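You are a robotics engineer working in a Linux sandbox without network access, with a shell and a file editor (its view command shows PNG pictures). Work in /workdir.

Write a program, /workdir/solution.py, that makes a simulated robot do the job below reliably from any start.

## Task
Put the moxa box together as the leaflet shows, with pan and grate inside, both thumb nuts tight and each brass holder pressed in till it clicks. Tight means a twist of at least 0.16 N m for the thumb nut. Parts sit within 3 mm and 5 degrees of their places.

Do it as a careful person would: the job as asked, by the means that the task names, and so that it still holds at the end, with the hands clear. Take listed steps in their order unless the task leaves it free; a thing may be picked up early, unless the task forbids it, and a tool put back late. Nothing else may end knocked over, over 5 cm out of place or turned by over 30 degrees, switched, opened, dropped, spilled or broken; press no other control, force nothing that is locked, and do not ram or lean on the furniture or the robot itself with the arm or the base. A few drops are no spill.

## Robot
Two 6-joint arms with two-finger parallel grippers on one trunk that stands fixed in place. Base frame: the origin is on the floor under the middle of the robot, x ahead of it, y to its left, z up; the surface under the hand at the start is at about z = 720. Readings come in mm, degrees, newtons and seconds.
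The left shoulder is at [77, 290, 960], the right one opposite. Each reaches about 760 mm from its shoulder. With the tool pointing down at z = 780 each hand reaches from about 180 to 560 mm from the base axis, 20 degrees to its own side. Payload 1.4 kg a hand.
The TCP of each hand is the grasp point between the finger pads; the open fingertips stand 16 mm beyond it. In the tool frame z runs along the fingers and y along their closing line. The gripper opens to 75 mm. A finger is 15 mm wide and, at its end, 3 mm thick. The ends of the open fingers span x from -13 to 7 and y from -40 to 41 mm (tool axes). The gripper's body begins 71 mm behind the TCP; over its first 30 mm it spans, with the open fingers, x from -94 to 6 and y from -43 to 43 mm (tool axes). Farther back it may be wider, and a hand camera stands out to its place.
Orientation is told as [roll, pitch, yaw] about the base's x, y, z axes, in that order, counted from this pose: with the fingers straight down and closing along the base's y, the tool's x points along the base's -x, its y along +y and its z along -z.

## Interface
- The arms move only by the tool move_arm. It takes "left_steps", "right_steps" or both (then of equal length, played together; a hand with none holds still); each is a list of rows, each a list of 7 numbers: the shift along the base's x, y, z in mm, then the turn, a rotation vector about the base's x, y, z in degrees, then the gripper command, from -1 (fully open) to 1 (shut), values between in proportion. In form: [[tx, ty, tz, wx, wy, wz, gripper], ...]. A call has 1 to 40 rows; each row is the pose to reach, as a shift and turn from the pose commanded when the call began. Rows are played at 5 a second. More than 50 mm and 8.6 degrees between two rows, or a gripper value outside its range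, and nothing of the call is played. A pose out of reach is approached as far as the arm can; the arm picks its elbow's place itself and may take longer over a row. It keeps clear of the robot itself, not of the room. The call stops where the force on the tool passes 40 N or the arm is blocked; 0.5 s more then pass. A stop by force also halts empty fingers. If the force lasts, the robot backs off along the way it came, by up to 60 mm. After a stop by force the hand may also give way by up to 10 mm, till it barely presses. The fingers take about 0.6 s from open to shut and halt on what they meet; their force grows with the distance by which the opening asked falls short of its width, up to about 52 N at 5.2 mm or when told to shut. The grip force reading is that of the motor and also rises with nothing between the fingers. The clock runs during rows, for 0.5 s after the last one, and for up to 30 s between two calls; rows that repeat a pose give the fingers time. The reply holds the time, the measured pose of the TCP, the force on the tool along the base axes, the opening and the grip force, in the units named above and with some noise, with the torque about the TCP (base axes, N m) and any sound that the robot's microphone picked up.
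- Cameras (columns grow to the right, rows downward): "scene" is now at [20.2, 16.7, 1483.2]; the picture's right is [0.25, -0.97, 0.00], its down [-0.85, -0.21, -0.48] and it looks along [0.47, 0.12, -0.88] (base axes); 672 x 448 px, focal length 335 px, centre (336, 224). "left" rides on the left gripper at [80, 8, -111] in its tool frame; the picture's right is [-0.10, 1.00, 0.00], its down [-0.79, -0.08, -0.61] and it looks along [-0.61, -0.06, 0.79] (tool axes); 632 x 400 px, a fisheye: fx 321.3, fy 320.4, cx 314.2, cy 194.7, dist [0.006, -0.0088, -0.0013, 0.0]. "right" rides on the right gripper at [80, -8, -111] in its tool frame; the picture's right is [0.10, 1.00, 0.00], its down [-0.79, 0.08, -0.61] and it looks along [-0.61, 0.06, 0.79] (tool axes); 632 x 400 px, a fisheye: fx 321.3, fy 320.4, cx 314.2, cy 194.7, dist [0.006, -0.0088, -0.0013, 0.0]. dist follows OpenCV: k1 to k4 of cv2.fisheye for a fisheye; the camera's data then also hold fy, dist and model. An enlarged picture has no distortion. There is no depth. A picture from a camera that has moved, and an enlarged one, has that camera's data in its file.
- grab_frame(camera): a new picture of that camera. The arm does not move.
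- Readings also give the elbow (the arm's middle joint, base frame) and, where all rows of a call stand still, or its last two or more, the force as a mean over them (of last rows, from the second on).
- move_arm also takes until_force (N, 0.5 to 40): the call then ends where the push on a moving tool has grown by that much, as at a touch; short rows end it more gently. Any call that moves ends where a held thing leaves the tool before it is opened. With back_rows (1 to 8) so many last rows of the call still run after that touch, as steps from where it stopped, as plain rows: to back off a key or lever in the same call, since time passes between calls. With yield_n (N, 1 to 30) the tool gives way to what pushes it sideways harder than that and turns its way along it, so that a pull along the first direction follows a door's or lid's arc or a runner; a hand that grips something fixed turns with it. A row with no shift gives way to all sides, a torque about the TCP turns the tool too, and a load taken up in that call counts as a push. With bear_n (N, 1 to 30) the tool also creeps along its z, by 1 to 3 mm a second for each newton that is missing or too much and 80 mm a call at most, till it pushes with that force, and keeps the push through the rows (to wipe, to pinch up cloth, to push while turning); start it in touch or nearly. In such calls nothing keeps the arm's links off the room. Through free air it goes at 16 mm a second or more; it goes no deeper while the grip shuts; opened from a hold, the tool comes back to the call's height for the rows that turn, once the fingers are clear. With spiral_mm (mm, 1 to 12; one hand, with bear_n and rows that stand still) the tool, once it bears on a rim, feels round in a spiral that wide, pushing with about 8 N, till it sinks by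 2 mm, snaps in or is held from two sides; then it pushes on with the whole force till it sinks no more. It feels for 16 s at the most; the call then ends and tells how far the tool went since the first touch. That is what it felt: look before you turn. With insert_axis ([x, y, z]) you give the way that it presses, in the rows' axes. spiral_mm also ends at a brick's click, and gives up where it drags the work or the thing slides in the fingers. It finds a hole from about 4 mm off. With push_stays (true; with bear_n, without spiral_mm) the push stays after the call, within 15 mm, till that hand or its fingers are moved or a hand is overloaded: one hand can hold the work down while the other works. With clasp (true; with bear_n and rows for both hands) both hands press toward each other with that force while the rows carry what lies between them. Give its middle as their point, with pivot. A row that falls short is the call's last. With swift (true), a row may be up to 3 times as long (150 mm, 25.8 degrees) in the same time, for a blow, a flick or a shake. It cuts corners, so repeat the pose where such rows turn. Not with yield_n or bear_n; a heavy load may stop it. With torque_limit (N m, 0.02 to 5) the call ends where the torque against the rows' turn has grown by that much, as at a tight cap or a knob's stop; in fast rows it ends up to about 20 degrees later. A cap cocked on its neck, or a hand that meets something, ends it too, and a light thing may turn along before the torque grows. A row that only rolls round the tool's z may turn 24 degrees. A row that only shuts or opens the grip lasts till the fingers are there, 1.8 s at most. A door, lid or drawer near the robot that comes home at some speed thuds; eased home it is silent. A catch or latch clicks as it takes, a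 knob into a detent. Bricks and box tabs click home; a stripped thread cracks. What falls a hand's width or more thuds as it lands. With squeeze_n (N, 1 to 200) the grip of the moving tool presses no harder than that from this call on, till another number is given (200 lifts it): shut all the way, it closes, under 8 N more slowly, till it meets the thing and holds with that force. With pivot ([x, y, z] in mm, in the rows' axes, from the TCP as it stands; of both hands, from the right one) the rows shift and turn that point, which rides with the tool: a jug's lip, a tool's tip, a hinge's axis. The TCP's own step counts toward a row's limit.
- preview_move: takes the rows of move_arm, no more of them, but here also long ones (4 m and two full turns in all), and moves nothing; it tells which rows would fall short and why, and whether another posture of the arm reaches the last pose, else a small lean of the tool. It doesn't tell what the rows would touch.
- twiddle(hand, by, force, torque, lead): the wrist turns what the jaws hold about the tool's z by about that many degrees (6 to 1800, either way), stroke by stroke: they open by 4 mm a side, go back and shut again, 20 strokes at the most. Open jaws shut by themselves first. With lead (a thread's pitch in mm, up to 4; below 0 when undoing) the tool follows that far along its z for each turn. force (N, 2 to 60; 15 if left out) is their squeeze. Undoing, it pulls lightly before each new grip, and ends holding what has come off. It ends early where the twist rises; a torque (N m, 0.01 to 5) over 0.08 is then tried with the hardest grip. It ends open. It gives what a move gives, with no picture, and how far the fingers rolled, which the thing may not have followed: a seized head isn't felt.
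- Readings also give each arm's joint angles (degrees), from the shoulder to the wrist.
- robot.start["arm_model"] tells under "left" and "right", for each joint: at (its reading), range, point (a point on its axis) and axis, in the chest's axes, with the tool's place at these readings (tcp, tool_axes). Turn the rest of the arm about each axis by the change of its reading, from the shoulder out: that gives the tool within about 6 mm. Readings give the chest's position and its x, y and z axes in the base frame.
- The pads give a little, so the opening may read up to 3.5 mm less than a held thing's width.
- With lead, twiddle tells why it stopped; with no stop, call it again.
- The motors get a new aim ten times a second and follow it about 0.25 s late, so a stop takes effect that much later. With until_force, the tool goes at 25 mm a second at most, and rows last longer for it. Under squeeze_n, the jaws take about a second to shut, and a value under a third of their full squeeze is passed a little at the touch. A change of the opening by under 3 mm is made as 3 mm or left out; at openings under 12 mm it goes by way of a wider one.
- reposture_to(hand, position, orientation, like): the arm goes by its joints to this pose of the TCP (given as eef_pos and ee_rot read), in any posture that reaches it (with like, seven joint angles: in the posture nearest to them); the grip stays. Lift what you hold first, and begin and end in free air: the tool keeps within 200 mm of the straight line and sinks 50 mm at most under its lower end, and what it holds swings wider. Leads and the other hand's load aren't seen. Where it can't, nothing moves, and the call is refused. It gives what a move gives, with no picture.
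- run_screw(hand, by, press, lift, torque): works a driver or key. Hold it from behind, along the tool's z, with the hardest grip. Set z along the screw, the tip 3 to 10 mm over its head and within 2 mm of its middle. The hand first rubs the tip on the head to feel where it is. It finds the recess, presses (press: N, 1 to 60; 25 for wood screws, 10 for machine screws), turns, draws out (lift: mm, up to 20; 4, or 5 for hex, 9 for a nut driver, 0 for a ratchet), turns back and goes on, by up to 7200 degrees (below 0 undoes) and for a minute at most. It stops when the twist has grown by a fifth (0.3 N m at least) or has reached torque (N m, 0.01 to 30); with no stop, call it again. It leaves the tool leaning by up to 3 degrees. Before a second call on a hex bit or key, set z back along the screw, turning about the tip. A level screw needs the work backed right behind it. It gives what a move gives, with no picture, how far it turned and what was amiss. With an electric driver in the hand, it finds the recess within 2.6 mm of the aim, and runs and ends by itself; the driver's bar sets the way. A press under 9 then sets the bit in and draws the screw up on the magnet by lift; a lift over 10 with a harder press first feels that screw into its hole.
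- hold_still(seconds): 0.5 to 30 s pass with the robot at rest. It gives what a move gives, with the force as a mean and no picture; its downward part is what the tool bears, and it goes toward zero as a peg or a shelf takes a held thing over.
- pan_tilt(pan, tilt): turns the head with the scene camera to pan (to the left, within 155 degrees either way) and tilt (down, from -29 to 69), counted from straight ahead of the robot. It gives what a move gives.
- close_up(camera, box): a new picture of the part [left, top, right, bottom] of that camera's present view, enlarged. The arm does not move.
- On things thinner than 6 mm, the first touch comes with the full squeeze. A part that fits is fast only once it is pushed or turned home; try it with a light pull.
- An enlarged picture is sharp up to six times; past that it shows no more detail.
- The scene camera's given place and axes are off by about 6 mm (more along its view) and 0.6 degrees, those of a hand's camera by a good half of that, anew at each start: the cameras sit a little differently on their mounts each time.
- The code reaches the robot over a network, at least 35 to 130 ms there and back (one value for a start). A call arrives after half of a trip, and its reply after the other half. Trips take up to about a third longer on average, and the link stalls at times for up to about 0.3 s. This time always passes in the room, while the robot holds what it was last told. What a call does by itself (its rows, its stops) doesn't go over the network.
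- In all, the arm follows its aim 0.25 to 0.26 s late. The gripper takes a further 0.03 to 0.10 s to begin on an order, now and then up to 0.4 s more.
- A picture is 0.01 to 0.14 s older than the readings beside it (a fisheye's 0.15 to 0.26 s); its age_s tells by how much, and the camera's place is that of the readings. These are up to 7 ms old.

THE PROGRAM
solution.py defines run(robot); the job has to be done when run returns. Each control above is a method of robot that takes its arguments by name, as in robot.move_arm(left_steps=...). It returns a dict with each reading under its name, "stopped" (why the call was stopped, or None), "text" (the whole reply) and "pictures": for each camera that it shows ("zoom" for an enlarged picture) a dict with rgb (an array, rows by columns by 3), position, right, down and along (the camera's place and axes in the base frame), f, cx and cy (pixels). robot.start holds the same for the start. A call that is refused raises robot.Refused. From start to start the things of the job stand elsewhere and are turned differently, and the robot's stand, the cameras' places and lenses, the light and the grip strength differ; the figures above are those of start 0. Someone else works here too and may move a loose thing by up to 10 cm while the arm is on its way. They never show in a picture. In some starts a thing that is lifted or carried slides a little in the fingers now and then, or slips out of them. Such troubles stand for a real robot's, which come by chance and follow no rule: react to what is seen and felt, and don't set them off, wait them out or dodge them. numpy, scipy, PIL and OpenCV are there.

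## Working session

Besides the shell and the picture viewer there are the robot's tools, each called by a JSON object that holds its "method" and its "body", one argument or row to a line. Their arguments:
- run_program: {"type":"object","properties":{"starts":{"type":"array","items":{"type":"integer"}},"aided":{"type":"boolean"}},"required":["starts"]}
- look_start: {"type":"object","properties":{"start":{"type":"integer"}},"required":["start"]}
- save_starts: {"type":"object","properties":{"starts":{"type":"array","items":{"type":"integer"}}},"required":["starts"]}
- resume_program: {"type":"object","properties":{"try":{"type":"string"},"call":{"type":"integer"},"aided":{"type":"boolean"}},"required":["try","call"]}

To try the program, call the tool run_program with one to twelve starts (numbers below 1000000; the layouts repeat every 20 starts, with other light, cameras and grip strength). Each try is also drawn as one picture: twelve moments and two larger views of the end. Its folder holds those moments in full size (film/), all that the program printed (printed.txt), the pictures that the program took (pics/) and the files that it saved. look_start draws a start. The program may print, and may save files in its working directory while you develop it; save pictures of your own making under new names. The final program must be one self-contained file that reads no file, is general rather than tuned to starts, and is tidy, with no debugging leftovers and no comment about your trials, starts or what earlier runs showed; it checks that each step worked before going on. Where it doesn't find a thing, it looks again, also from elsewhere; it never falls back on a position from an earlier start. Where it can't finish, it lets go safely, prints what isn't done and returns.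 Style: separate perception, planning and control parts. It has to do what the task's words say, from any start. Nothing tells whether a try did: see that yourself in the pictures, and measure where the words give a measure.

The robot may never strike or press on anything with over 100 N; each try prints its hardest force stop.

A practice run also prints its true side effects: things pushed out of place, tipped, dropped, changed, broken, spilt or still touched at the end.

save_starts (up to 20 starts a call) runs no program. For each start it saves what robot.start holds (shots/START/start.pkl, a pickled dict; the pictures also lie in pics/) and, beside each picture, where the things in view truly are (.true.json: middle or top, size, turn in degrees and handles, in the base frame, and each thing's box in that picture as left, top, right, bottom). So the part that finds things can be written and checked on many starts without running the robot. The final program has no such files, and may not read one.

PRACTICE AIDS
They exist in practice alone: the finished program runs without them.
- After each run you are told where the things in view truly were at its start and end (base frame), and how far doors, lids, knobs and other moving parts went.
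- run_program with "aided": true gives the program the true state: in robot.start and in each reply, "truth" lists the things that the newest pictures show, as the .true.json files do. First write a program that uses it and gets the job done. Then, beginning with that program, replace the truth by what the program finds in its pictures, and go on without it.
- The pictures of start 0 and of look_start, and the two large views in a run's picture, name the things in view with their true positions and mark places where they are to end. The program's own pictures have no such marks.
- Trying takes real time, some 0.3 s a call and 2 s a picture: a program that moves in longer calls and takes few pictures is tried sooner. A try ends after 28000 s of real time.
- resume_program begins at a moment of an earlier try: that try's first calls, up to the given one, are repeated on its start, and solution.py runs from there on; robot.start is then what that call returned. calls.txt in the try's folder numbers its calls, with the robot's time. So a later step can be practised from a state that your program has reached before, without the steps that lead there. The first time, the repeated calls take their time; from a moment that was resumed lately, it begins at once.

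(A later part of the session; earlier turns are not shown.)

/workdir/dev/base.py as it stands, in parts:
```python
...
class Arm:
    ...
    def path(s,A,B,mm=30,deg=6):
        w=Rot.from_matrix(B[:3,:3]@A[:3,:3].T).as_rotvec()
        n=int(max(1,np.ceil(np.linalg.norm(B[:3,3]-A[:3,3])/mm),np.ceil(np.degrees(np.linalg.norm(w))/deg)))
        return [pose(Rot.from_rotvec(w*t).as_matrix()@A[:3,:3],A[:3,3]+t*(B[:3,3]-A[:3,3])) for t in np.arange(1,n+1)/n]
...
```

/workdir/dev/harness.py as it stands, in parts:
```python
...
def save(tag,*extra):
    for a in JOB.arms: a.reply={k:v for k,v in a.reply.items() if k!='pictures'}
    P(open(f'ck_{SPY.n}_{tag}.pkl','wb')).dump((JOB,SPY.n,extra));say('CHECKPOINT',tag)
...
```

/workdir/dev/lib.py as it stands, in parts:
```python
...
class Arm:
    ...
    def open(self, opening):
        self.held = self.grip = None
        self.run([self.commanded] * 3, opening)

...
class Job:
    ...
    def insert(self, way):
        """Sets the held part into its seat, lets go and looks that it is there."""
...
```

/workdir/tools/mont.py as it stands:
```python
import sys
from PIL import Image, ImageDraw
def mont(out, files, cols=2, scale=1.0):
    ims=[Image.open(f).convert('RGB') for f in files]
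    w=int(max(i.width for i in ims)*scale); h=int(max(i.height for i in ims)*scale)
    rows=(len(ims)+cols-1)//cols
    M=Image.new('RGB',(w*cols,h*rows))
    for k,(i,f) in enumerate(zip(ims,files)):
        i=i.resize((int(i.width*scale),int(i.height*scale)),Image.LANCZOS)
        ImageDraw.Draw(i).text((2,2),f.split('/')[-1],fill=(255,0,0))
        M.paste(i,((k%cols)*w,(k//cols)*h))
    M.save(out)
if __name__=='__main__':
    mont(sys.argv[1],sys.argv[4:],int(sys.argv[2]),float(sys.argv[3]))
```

```bash
cd /workdir && for s in 410 411 416 418 412; do echo "== $s"; awk '{print $4}' runs/051_start$s/calls.txt | sort | uniq -c | tr '\n' ' '; echo; grep -n "twiddle" runs/051_start$s/calls.txt | awk '{printf "%s@%s ",$1,$2}' | cut -c1-300; echo; ls runs/051_start$s/pics | grep scene.png | tr '\n' ' ' | sed 's/_scene.png//g'; echo; done; sed -n 2080,2516p solution.py
```

```text
== 410
    153 close_up      81 grab_frame     416 move_arm       2 pan_tilt       3 reposture_to 

000 005 007 012 050 085 117 151 286 394 434 475 518 544 585 614 649 677 707 
== 411
    138 close_up      88 grab_frame     431 move_arm       2 pan_tilt       1 reposture_to 

000 005 007 010 046 078 109 137 255 280 379 398 440 486 525 551 608 635 662 686 712 
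== 416
    116 close_up      77 grab_frame     389 move_arm       2 pan_tilt       1 reposture_to 

000 005 008 011 048 079 110 138 264 357 401 441 482 528 553 579 607 633 
== 418
    141 close_up      87 grab_frame     434 move_arm       2 pan_tilt       1 reposture_to 

000 005 007 010 046 076 105 131 247 342 380 398 425 469 493 545 572 612 639 665 691 718 
== 412
    110 close_up      72 grab_frame     401 move_arm       2 pan_tilt       1 reposture_to 

000 005 007 010 046 077 110 138 256 374 412 451 492 533 558 585 609 637 
    if norm(change[:3]) > 12 or norm(change[3:]) > rad(15) or hand_gaps(T, way.pick.width, scene.bodies()).min() < 0:
        raise Mishap(f"the {part.shape.name} lies otherwise than it seemed")
    close_in(scene, arm, T, tips_clear(T, part))
    hold = inv(arm.tool) @ part.pose
    del scene.loose[part]
    arm.shut(grip.handle.squeeze)
    arm.close_on(part.shape, grip, hold)
    way.pick.tool = T


def measure_held(scene, arm, *with_it):
    """Looks how the part sits in the hand; returns the views, which show the other bodies too."""
    whole = look(scene, arm)
    part = see_held(scene, arm, [whole], [(2, 0), (4, 0), (4, 12), (4, 24)])
    if part:
        arm.hold(part)
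    views = close_views(arm.camera, whole, arm.load, *with_it)
    part = see_held(scene, arm, views, [(2, 0)])
    if not part:
        raise Mishap(f"the {arm.held.shape.name} doesn't show in the hand")
    arm.hold(part)
    return views


def aim(scene, arm, seat, near):
    """The tool's pose at which the held part is in its seat."""
    goal = arm.grip.handle.turn(scene.goal(seat))
    spin = arm.grip.spin_of(goal, near)
    return arm.grip.tool(goal, spin if goal.shape.round else np.pi * round(spin / np.pi))


FEELS = 16                                  # how often the mouth of a seat is felt for
LID_CREEP = np.array([-0.5, 0.8, 0.0])      # how the lid wanders within its play while the nuts are run down


def drift_at(arm, T):
    """How much farther out than a hand at rest a descending one runs."""
    return 1.2 * unit((T[:3, 3] - arm.linkage.base) * [1, 1, 0])


def enter(scene, arm, seat, near):
    """Brings the held part down into its seat; where it lands on the rim, it tries a little aside."""
    arm.travel(shifted(aim(scene, arm, seat, near), UP * seat.hover), scene.bodies())
    arm.check_grip()
    misses, drift = [], drift_at(arm, near) + LID_CREEP * (seat.shape is LID)
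    for k in range(FEELS):
        measure_held(scene, arm, scene.goal(seat))
        home, feel = aim(scene, arm, seat, near), next_feel(misses)
        foot = apply(inv(home), scene.goal(seat, seat.proud).pose[:3, 3])
        above = shifted(home, feel - drift + UP * (seat.depth + 4))
        arm.settle(above, apply(above, foot), scene.bodies(), *((1.0, 2) if k else (0.6, 3)))
        short = lower(arm, shifted(home, feel - drift + UP * seat.proud), seat.depth - seat.proud)
        arm.check_grip()
        if short < -4.5 and seat.shape is STICK:
            raise Mishap("the moxa stick has swung aside in the fingers")
        if short < 2.5:
            return
        landed = (apply(arm.tool, foot) - apply(home, foot)) * [1, 1, 0]
        misses += [feel, landed]
        if norm(landed - feel) < 2.5:       # else it has slid along the rim
            drift += 0.4 * (landed - feel)
        arm.rise(max(above[2, 3] - arm.tool[2, 3], 4) + 14)
    raise Mishap(f"the {seat.shape.name} doesn't go in")


def lower(arm, T, rim=0.0):
    """Goes straight down to a pose, in stages, till the held part rests; returns how far short it stays.

    Once the part is past a rim, at some height over the pose, it may be pushed harder.
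    """
    aimed_at = arm.tool[2, 3] - T[2, 3]
    while aimed_at > -6:
        stage = min(13, aimed_at + 6)
        arm.run(arm.descend(shifted(T, UP * aimed_at), stage, 2.2))
        aimed_at, short = aimed_at - stage, arm.tool[2, 3] - T[2, 3]
        if short > aimed_at + (5.5 if short > max(rim - 4, 2.5) else 12):
            break
    return arm.tool[2, 3] - T[2, 3]


def let_go(arm, width, rise):
    """Eases the arm, opens the fingers a little from a width and goes straight up."""
    arm.run(arm.through([arm.joints]))
    arm.open(width + 2 * RELEASE_GAP)
    arm.rise(rise)


def look_at_seat(scene, arm, seat):
    """The part in or at a seat as it shows from over it, and from higher up if it seems amiss; or None."""
    seen = see_seated(scene, arm.camera, look(scene, arm), seat)
    if not seen or not scene.sits_in(seat, seen):
        arm.rise(25)
        seen = see_seated(scene, arm.camera, look(scene, arm), seat)
    return seen


def set_down(scene, arm, T):
    """Leaves the held part on what is under it, with the tool about at a pose."""
    arm.travel(shifted(T, UP * (55 if arm.held.shape is STICK else 30)), scene.bodies())
    above = shifted(T, UP * 8)
    arm.settle(above, above[:3, 3], scene.bodies(), 2.0, 2)
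    lower(arm, T)
    let_go(arm, arm.grip.handle.width, max(tips_clear(arm.tool, arm.load), 15) + 25)


def put_down(scene, arm):
    """Lowers the held part onto whatever is right under it."""
    arm.resume()
    skin = arm.load.skin
    lower(arm, shifted(arm.tool, -UP * (skin[:, 2] - scene.heights(skin)).min()))


def stage(scene, way):
    """Sets the held part down on the board, from where it is easier to take."""
    arm, planned = way.arm, way.part.at(way.drop.tool @ way.grip.hold)
    arm.travel(shifted(way.drop.tool, UP * 30), scene.bodies())
    arm.check_grip()
    measure_held(scene, arm)
    lowest = apply(way.drop.tool, arm.held.skin)[:, 2].min()
    set_down(scene, arm, shifted(way.drop.tool, UP * (planned.skin[:, 2].min() - lowest)))


# ======================================================================================
# Control: pressing a holder in, and tightening a nut
# ======================================================================================

PRESSES = (11, 18, 22, 26, 30, 34, 37)
LIGHT_SQUEEZE = 17              # the pads then slip on a nut before its thread comes to harm
SEATED_TWIST, LEAST_TWIST, FIRM_TWIST = 0.13, 0.24, 0.33        # N m


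def press(scene, way):
    """Presses a holder home with the fingertips in its mouth, harder each time till it clicks.

    The holder isn't gripped for this, since a grip could lever it out of its catch again.
    """
    arm, T = way.arm, shifted(way.pick.tool, -drift_at(way.arm, way.pick.tool))
    above = shifted(T, UP * tips_clear(T, way.part))
    arm.settle(above, apply(above, WEDGE), scene.bodies(), 1.5, 2)
    if lower(arm, T) > 6.5:
        raise Mishap("the fingertips miss the brass holder's mouth")
    for force in PRESSES:
        rest = arm.joints
        hard = arm.pushing(rest, apply(arm.tool, WEDGE), np.r_[-force * UP, 0, 0, 0])
        if arm.play([*arm.through([hard], 0.6), hard, hard, hard, *ramp(arm, hard, rest, 0.8)]) or arm.ear.clicked:
            break
    arm.run([*arm.through([arm.joints]), arm.joints, arm.joints], 0.0)
    arm.rise(tips_clear(arm.tool, way.part) + 25)
    way.seat.fast = arm.ear.clicked
    if not way.seat.fast:
        raise Mishap("the brass holder doesn't click")


def round_nut(way, angles, push=0.0):
    """Rows that turn the hand clockwise about a nut's axis, by these angles from where a stroke begins."""
    arm, about = way.arm, way.part.middle
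    return [arm.pushing(arm.command(turned(way.pick.tool, rot_z(-angle), about)), about, np.r_[-push * UP, 0, 0, 0])
            for angle in angles]


def twist_firmly(way, sweep):
    """Twists a nut in small steps with the full grip. Returns the twist that it bore, and how far the hand turned."""
    twists = [0.0]
    way.arm.shut(200)
    for angle in np.arange(rad(3), min(sweep, rad(48)), rad(3)):
        way.arm.run(round_nut(way, [angle] * 4))
        twists.append(way.arm.twist(way.part.middle))
        borne = np.mean(sorted(twists)[-2:])
        if borne > FIRM_TWIST or angle > rad(14) and borne < 0.08:
            break
    return borne, angle


def screw_down(way):
    """Runs a nut down its stud, stroke by stroke, till it is tight; the open fingers are round it."""
    arm, seat, sweep, bearing, borne = way.arm, way.seat, way.turn_to(way.drop.tool), None, 0.0
    for _ in range(int(2 * np.pi * (seat.proud / PITCH + 2) / sweep) + 4):
        before, (borne, angle) = borne, twist_firmly(way, sweep) if bearing or not seat.proud else (0.0, 0.0)
        if borne > FIRM_TWIST or min(before, borne) > LEAST_TWIST:
            return
        arm.shut(LIGHT_SQUEEZE)
        if not arm.spans(way.grip.handle):
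            raise Mishap("the thumb nut isn't between the fingers")
        stroke = np.linspace(angle, sweep, 2 + int((sweep - angle) / rad(7.5)))
        limit = {"torque_limit": SEATED_TWIST} if seat.proud < 0.6 * PITCH else {}
        bearing = arm.play(round_nut(way, stroke, 2.0) + round_nut(way, [sweep] * 2), **limit)
        if bearing and "torque" not in bearing:
            raise Mishap(f"the {arm.side} arm was stopped: {bearing}")
        angle = way.turn_to(arm.tool)
        seat.turned += angle
        back = round_nut(way, np.linspace(angle, 0, 2 + int(abs(angle) / rad(7.5))))
        arm.run([back[0], back[0], *back, back[-1]], way.pick.width)
        if arm.adrift:
            arm.commanded = (arm.commanded + arm.joints + arm.lag) / 2
    raise Mishap("the thumb nut doesn't come tight")


def tighten(scene, way):
    """Takes a nut that is on its stud, screws it tight and lets go."""
    arm, seat = way.arm, way.seat
    close_in(scene, arm, way.pick.tool, tips_clear(way.pick.tool, seat.part))
    screw_down(way)
    seat.fast = True
    let_go(arm, way.grip.handle.width, tips_clear(arm.tool, seat.part) + 25)


# ======================================================================================
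# The job
# ======================================================================================

TRIES = 12                      # for each seat; a part that has to be turned over takes a few
CLEAR_HEIGHT = 980              # a hand this high is out of the way


class Job:
    """Fills the seats in the leaflet's order; after each step or mishap it looks, and plans anew."""

    def __init__(self, robot):
        self.robot, self.ear = robot, Ear()
        self.arms = [Arm(robot, side, self.ear) for side in ("left", "right")]
        self.head = HeadCamera(robot, self.arms)
        self.scene = None
        self.amiss = False          # whether a mishap may have left a hand among the things
        self.errand = None          # the transfer that a hand is in the middle of

    def park(self):
        """Takes the hands out of the way."""
        for arm, other in zip(self.arms, self.arms[::-1]):
            T = parking(self.scene, arm.side)
            other.linkage.keep_off(T[:3, 3])
            if norm(arm.tool[:3, 3] - T[:3, 3]) > 40:
                arm.travel(T, self.scene.bodies() if self.scene else [])
            arm.resume()

    def find_scene(self):
        """Finds the board with the head's camera."""
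        self.park()
        for pan, tilt in ((9, 57), (9, 50), (20, 57), (-2, 57), (9, 64)):
            self.robot.pan_tilt(pan=pan, tilt=tilt)
            board = find_board(self.head.frame())
            if board is not None:
                self.scene = Scene(board)
                for arm in self.arms:
                    arm.linkage.booth = self.scene.booth
                self.park()
                self.robot.pan_tilt(pan=float(0.8 * deg(heading(board[:3, 3] - [0, 20, 0]))), tilt=57)
                if self.head.learn_pose(self.scene):
                    return
        self.scene = None
        raise Mishap("the work board doesn't show")

    def get_bearings(self):
        """Finds the things, and where the cameras and hands truly are."""
        self.find_scene()
        survey(self.scene, self.head)
        for arm in self.arms:
            side = arm.linkage.outward
            for y, azimuth, lean, opening in ((130, 40, 30, 45), (40, 10, 15, 23)):
                at = (410, self.scene.pose[1, 3] + side * y - 130 * (side < 0), 930)
                arm.travel(pose(aimed(rad(-side * azimuth), rad(lean)), at), self.scene.bodies(), opening)
                whole = arm.camera.frame()
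                arm.camera.learn_mount(whole)
                arm.camera.learn_pose([arm.camera.placed(whole)], self.scene)
            self.park()

    def look_around(self, shape):
        """Looks for one more part with the hands' cameras, also where the head can't see."""
        known = self.scene.surely_loose(shape)
        for arm in self.arms:
            for T in lookouts(self.scene, arm):
                arm.travel(T, self.scene.bodies(), OPEN)
                whole = look(self.scene, arm)
                search(self.scene, arm.camera, whole, [whole])
                if self.scene.surely_loose(shape) - known:
                    return self.park()
            self.park()

    def plan(self, seat):
        """Looks, and returns the next transfer for a seat; or None where a part turns out to be in it."""
        scene = self.scene
        survey(scene, self.head)
        if scene.adopt(seat):
            return None
        way = next_transfer(scene, self.arms, seat) if scene.surely_loose(seat.shape) else None
        if not way and not scene.all_found(seat.shape):
            self.look_around(seat.shape)
            if scene.adopt(seat):
                return None
            way = next_transfer(scene, self.arms, seat)
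        if not way:
            scene.start_afresh(seat.shape)
            raise Mishap(f"no {seat.shape.name} is found where a hand can take it")
        return way

    def fetch(self, seat):
        """Brings a part to a seat, or a step nearer to it."""
        scene, seat.turned = self.scene, 0.0
        way = self.plan(seat)
        if not way:
            return
        with way.arm.trying(way.pick.tool):
            take(scene, way)
            self.errand = way
            way.arm.rise(45)
            way.arm.check_grip()
        with way.arm.trying(way.drop.tool):
            self.insert(way) if way.seat else stage(scene, way)
        self.errand = None

    def unload(self, way):
        """After a mishap with a part in the hand: puts it back, or looks whether it has fallen into its seat."""
        scene, arm, seat = self.scene, way.arm, way.seat
        arm.run([arm.commanded] * 5)
        arm.resume()
        if arm.width > 5:
            arm.rise(40)
            set_down(scene, arm, way.pick.tool)
        elif seat in scene.seats and norm((arm.tool - way.drop.tool)[:2, 3]) < 30:
            arm.rise(15)
            arm.open(way.pick.width)
            seen = look_at_seat(scene, arm, seat)
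            if seen:
                scene.loose[seen] = CONFIRMED
                scene.adopt(seat)

    def insert(self, way):
        """Sets the held part into its seat, lets go and looks that it is there."""
        scene, arm, seat = self.scene, way.arm, way.seat
        enter(scene, arm, seat, way.drop.tool)
        scene.put(seat)
        arm.held = None
        let_go(arm, way.grip.handle.width, tips_clear(arm.tool, seat.part) + 25)
        if seat in scene.seats:
            self.check(arm, seat)

    def check(self, arm, seat):
        """Looks at a part in its seat; where it shows to be amiss, it counts as loose again."""
        scene = self.scene
        seen = look_at_seat(scene, arm, seat)
        if seen and seat.shape is NUT and not (seat.fast and seat.turned > rad(1800)):
            over = seen.pose[2, 3] - scene.goal(seat).pose[2, 3]
            if abs(over - seat.proud) > 3:
                seat.fast, seat.turned = False, 2 * np.pi * max(NUT_TRAVEL - over, 0) / PITCH
        if seat.fast or seen and scene.sits_in(seat, seen):
            return scene.put(seat, seen)
        if seen:
            seat.part, scene.loose[seen] = None, CONFIRMED
            raise Mishap(f"the {seat.shape.name} doesn't sit right")
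        self.park()
        if self.strayed(seat):
            raise Mishap(f"the {seat.shape.name} isn't in its seat")

    def strayed(self, seat):
        """Whether the part that was left in a seat shows elsewhere; the seat then counts as empty."""
        scene, part = self.scene, seat.part
        seat.part = None
        survey(scene, self.head)
        if not scene.adopt(seat) and not scene.all_found(seat.shape):
            seat.part = part
            scene.forget_doubtful()
        return not seat.part

    def finish(self, seat):
        """Tightens a nut, or presses a holder, that is in its seat."""
        scene = self.scene
        planner, skill = (to_turn, tighten) if seat.shape is NUT else (to_press, press)
        way = planner(scene, self.arms, seat)
        if not way:
            raise Mishap(f"no hand can work on the {seat.shape.name}")
        if any(arm is not way.arm and arm.tool[2, 3] < CLEAR_HEIGHT for arm in self.arms):
            self.park()
        hover(scene, way)
        if any(arm.setbacks for arm in self.arms):
            self.check(way.arm, seat)
            hover(scene, way)
        with way.arm.trying(way.pick.tool):
            skill(scene, way)
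        self.check(way.arm, seat)

    def withdraw(self):
        """After a mishap: sets down what is held, lets go, and takes the hands up and away."""
        way, self.errand = self.errand, None
        if way and way.arm.held:
            with reported():
                self.unload(way)
        if way and way.arm.held and way.arm.width > 5:
            with reported():
                put_down(self.scene, way.arm)
        for arm in self.arms:
            if arm.held or arm.tool[2, 3] < CLEAR_HEIGHT:
                with reported():
                    let_go(arm, arm.width if arm.opening < 1 else arm.opening - 2 * RELEASE_GAP, 55)
        self.park()

    def fill(self, seat):
        """Works on a seat till it is done, or the tries are used up."""
        self.ear.clicked = False
        for _ in range(TRIES):
            try:
                if self.amiss:
                    self.withdraw()
                self.amiss = False
                if not seat.done:
                    self.finish(seat) if seat.part else self.fetch(seat)
                if seat.done or not seat.part or any(arm.adrift for arm in self.arms):
                    self.park()
                if seat.done:
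                    break
            except Mishap as mishap:
                print(mishap)
                self.amiss = True
        for arm in self.arms:
            arm.setbacks.clear()
        return seat.done

    def last_look(self):
        """Whether the sticks, which nothing holds fast, are all still in their holders."""
        whole = self.head.frame()
        views = [self.head.zoom(whole, np.vstack([part.skin for part in self.scene.seated]), 4)]
        return not any([self.strayed(seat) for seat in self.scene.seats
                        if seat.shape is STICK and not still_there(self.scene, views, seat.part, 0.4)])

    def work(self):
        self.get_bearings()
        for _ in range(3):
            if not all(self.fill(seat) for seat in self.scene.seats) or self.last_look():
                break


def run(robot):
    job = Job(robot)
    with reported():
        job.work()
    with reported():
        job.withdraw()
    left = [seat.shape.name for seat in job.scene.seats if not seat.done] if job.scene else ["everything"]
    print("Not done: " + ", ".join(left) if left else "The moxa box is put together.")
```

```bash
cd /workdir && cat > /tmp/slips.py <<'E'
import glob,os,sys
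from PIL import Image, ImageDraw
for s in (410,411,416,418):
    fs=sorted(glob.glob(f'runs/051_start{s}/pics/*_scene.png'))[3:]
    cols=5; w,h=380,280
    M=Image.new('RGB',(w*cols,h*((len(fs)+cols-1)//cols)))
    for k,f in enumerate(fs):
        i=Image.open(f).convert('RGB').crop((150,90,530,370))
        ImageDraw.Draw(i).text((2,2),os.path.basename(f),fill=(255,0,0))
        M.paste(i,((k%cols)*w,(k//cols)*h))
    M.save(f'/tmp/slip_{s}.png')
E
python3 /tmp/slips.py
```

```text
(no output)
```

View /tmp/slip_410.png

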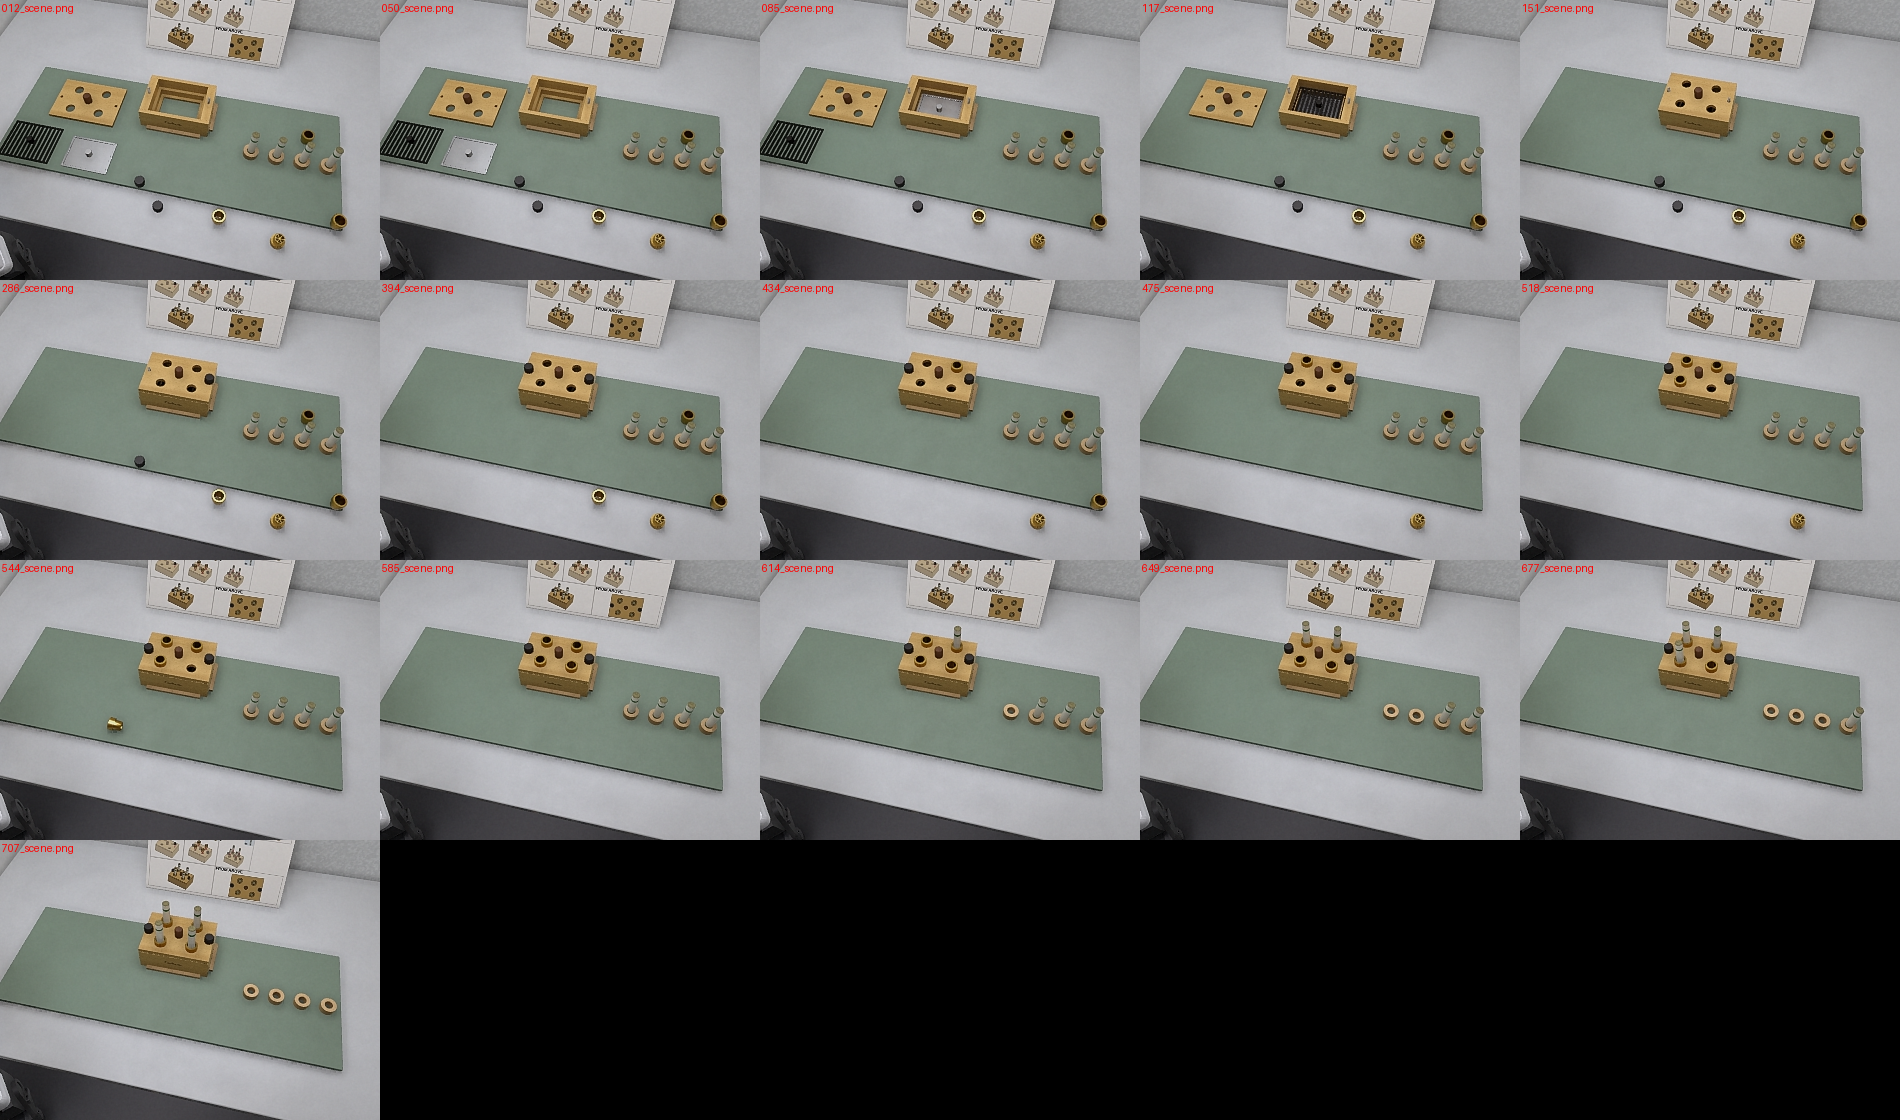

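View /tmp/slip_411.png

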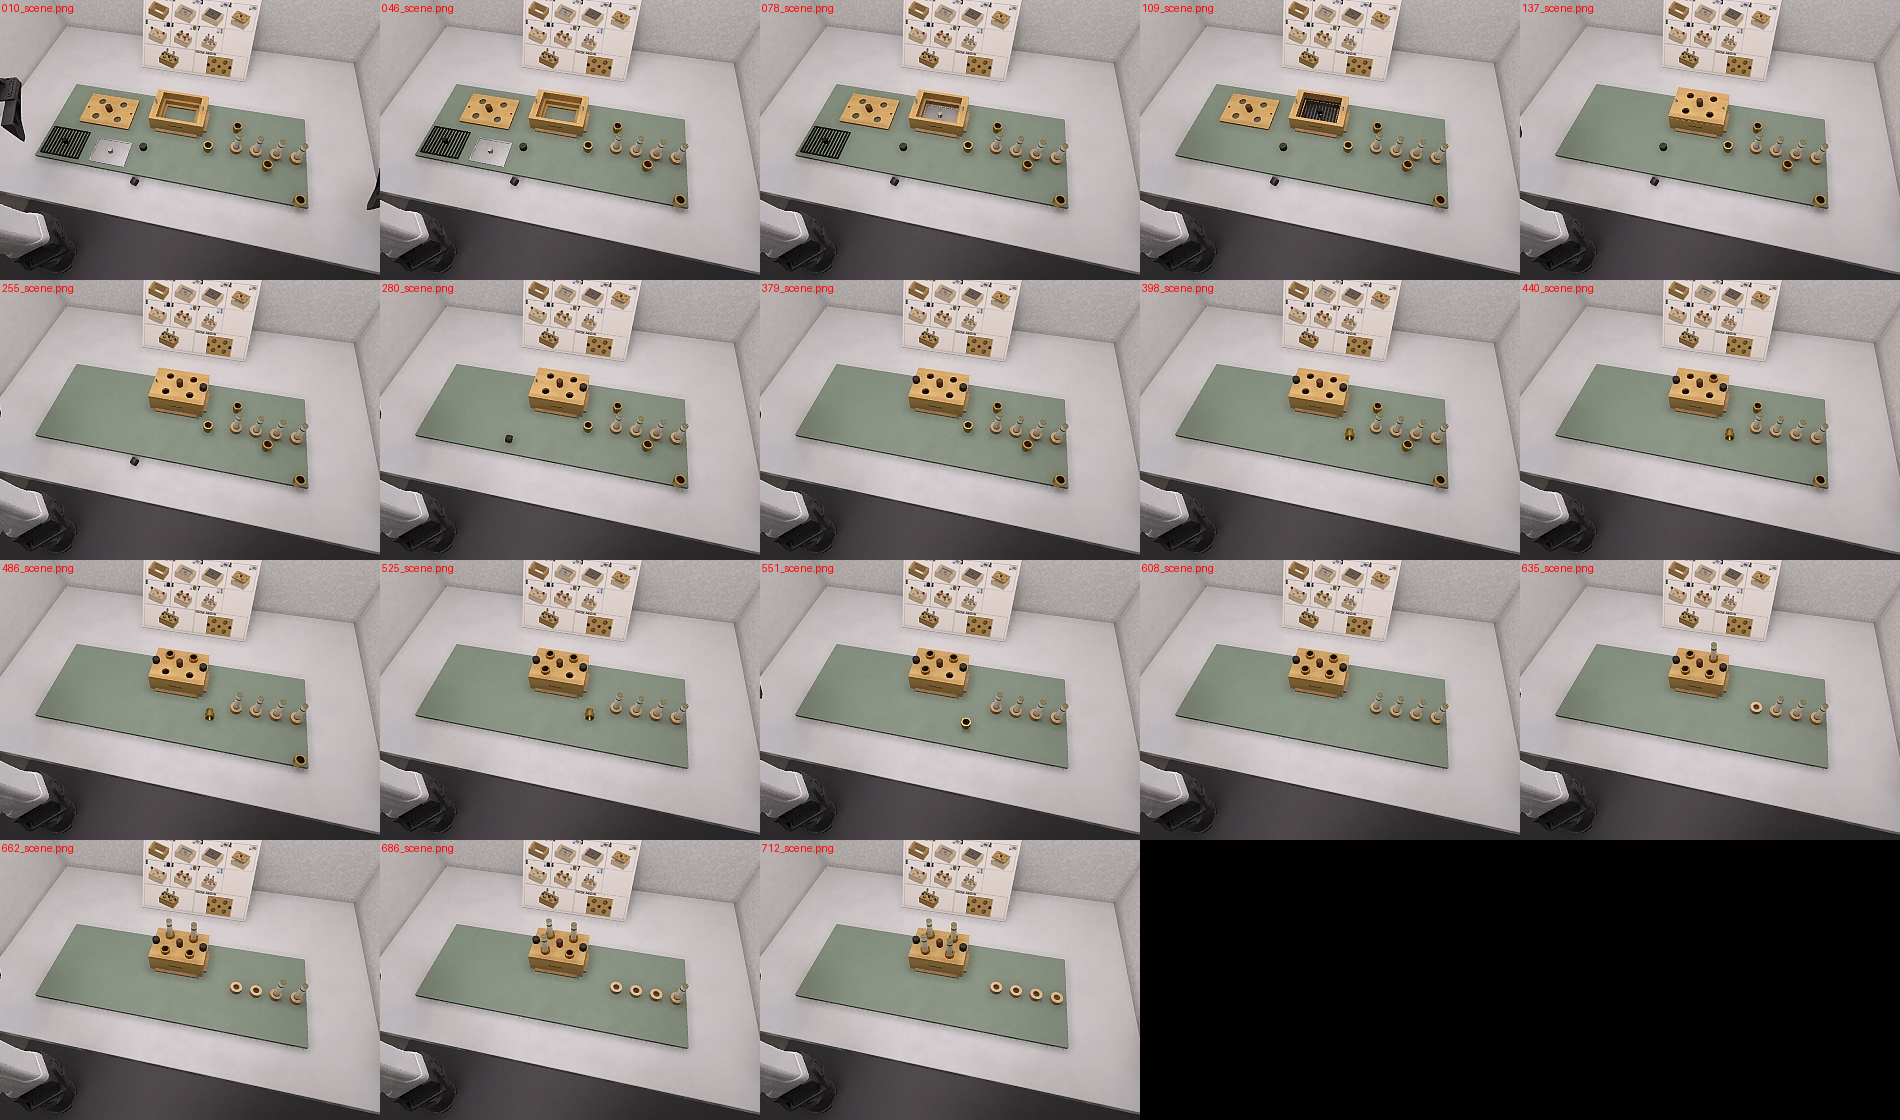

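View /tmp/slip_416.png

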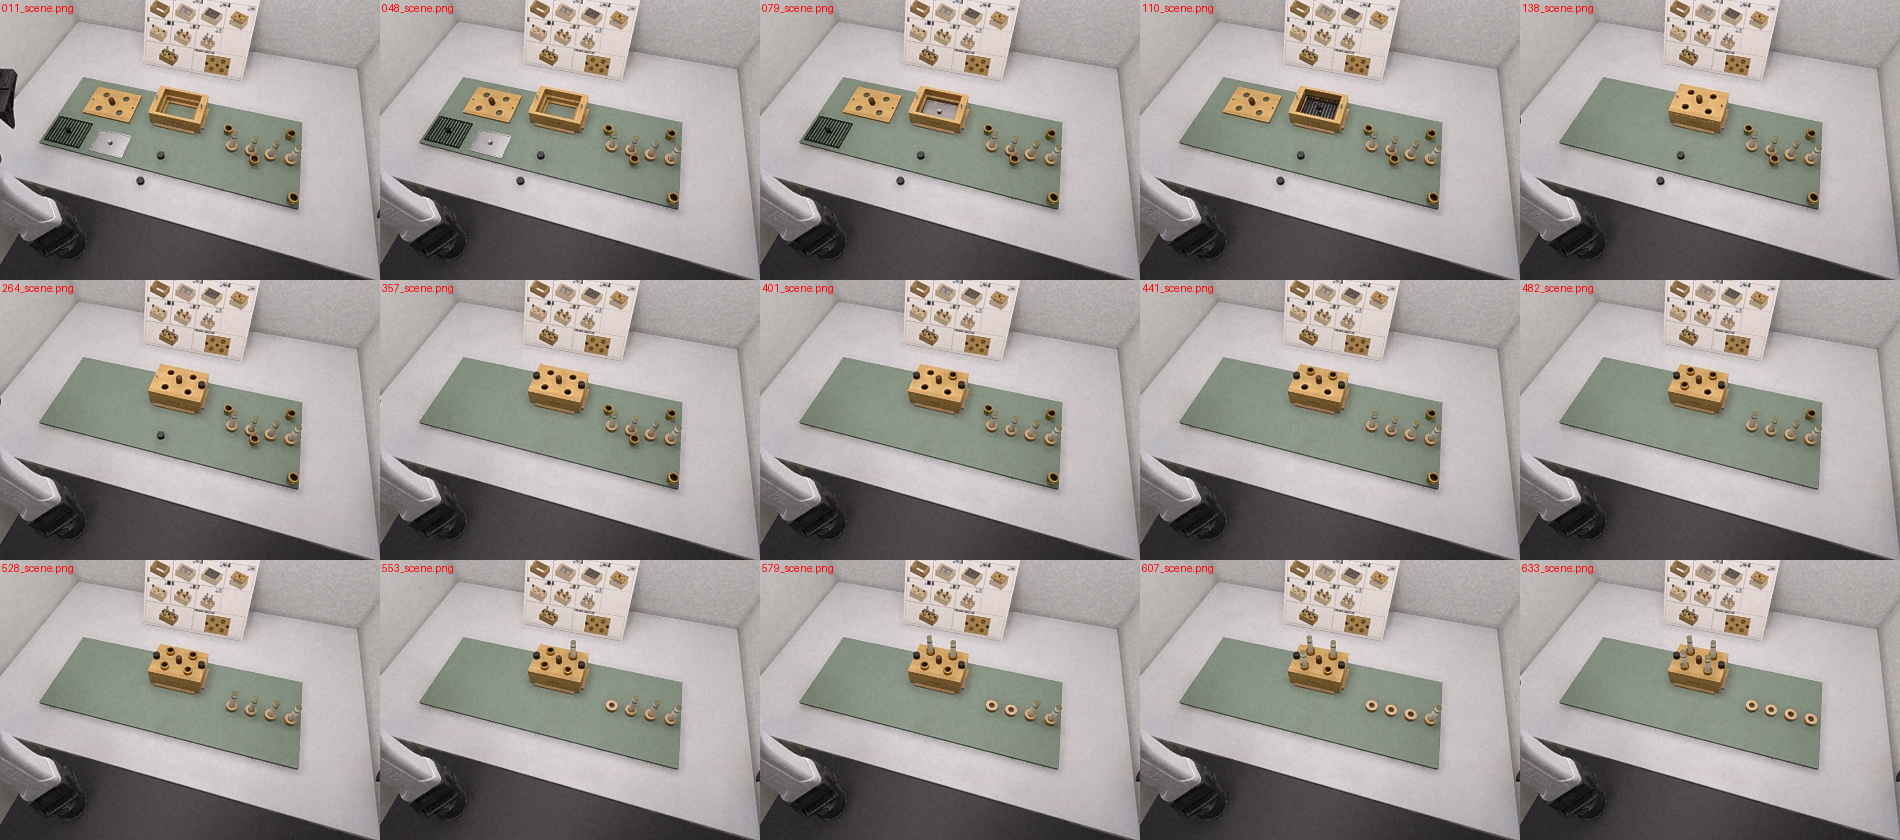

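View /tmp/slip_418.png

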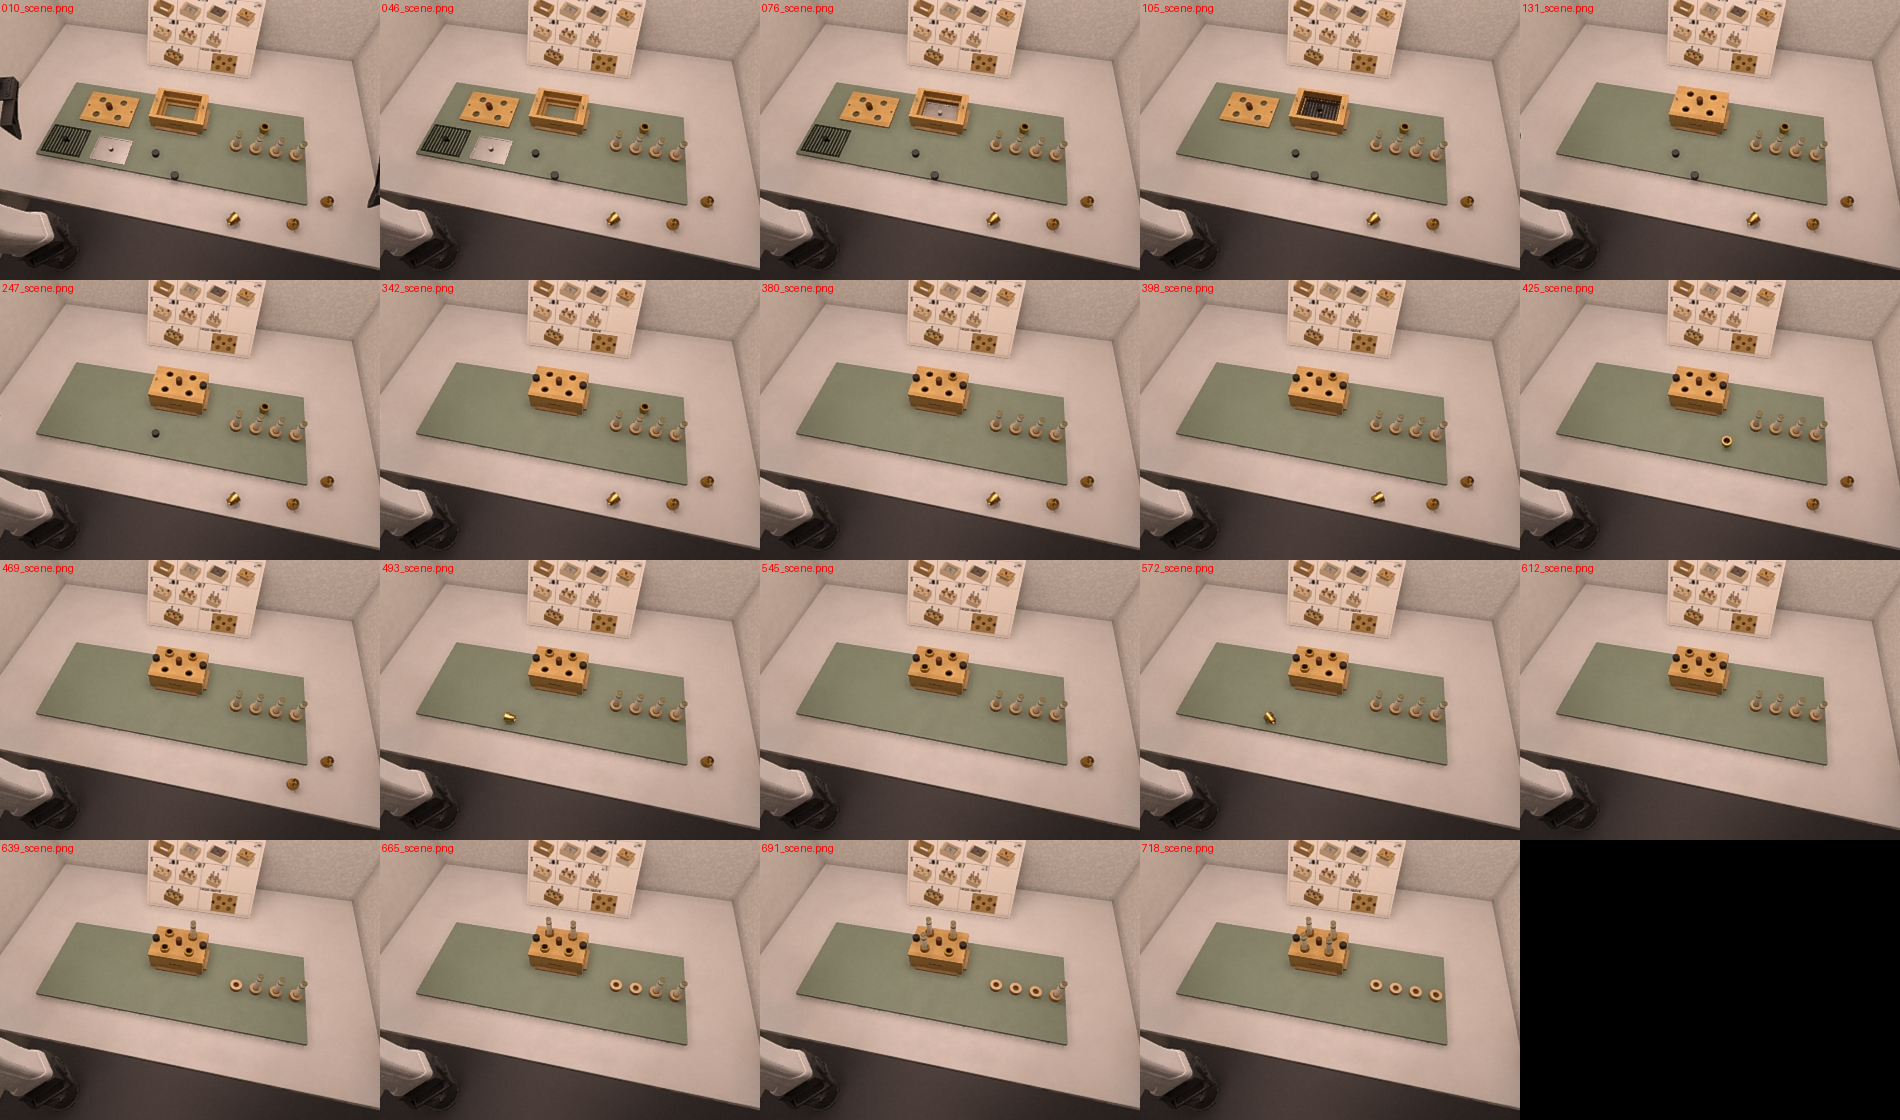

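```bash
cd /workdir && cat > /tmp/pg.py <<'E'
import glob,os
from PIL import Image, ImageDraw
S=(412,413,414,415,417,419); w,h=300,190
M=Image.new('RGB',(w*6,h*len(S)))
for r,s in enumerate(S):
    fs=sorted(glob.glob(f'runs/051_start{s}/pics/*_scene.png'))[3:9]
    for k,f in enumerate(fs):
        i=Image.open(f).convert('RGB').crop((140,140,390,298)).resize((w,h),Image.LANCZOS)
        ImageDraw.Draw(i).text((2,2),f'{s} '+os.path.basename(f),fill=(255,0,0))
        M.paste(i,(k*w,r*h))
M.save('/tmp/pg.png')
def rng(s,a,b): return [f for f in sorted(glob.glob(f'runs/051_start{s}/pics/*_left.png')) if a<int(os.path.basename(f)[:3])<b]
import sys; sys.path.insert(0,'tools')
from mont import mont
mont('/tmp/h410.png',rng(410,614,649),4,0.7)
mont('/tmp/h416.png',rng(416,357,401)+rng(416,482,528),4,0.7)
E
python3 /tmp/pg.py; for s in 410 416; do ls runs/051_start$s/pics | grep -E "(left|right|scene).png" | sed 's/.png//;s/_left/L/;s/_right/R/;s/_scene/S\n/' | tr '\n' ' ' ; echo; done
```

```text
000L 000R 000S  005S  007S  012S  035L 038L 043R 047R 050S  059L 069L 082L 085S  094L 102L 114L 117S  125L 133L 139L 148L 151S  159L 169L 180L 183L 260L 261L 264L 282L 286S  294L 302L 313L 316L 386L 390L 394S  402L 409L 419L 423L 431L 434S  442L 449L 461L 464L 472L 475S  483R 491R 502R 507L 515L 518S  526L 533L 544S  553L 560L 570L 573L 582L 585S  593L 601L 611L 614S  622L 631L 636L 646L 649S  657L 664L 674L 677S  685R 693R 704R 707S  
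000L 000R 000S  005S  008S  011S  033L 036L 041R 045R 048S  055L 064L 077L 079S  086L 094L 108L 110S  116L 124L 136L 138S  144L 154L 165L 168L 239L 240L 243L 261L 264S  270L 277L 287L 290L 354L 357S  363L 370L 376L 387L 390L 398L 401S  407L 414L 425L 429L 438L 441S  447L 455L 465L 468L 479L 482S  488R 496R 502R 512R 517L 525L 528S  534L 541L 550L 553S  559L 567L 576L 579S  585L 593L 604L 607S  613L 621L 630L 633S  
```

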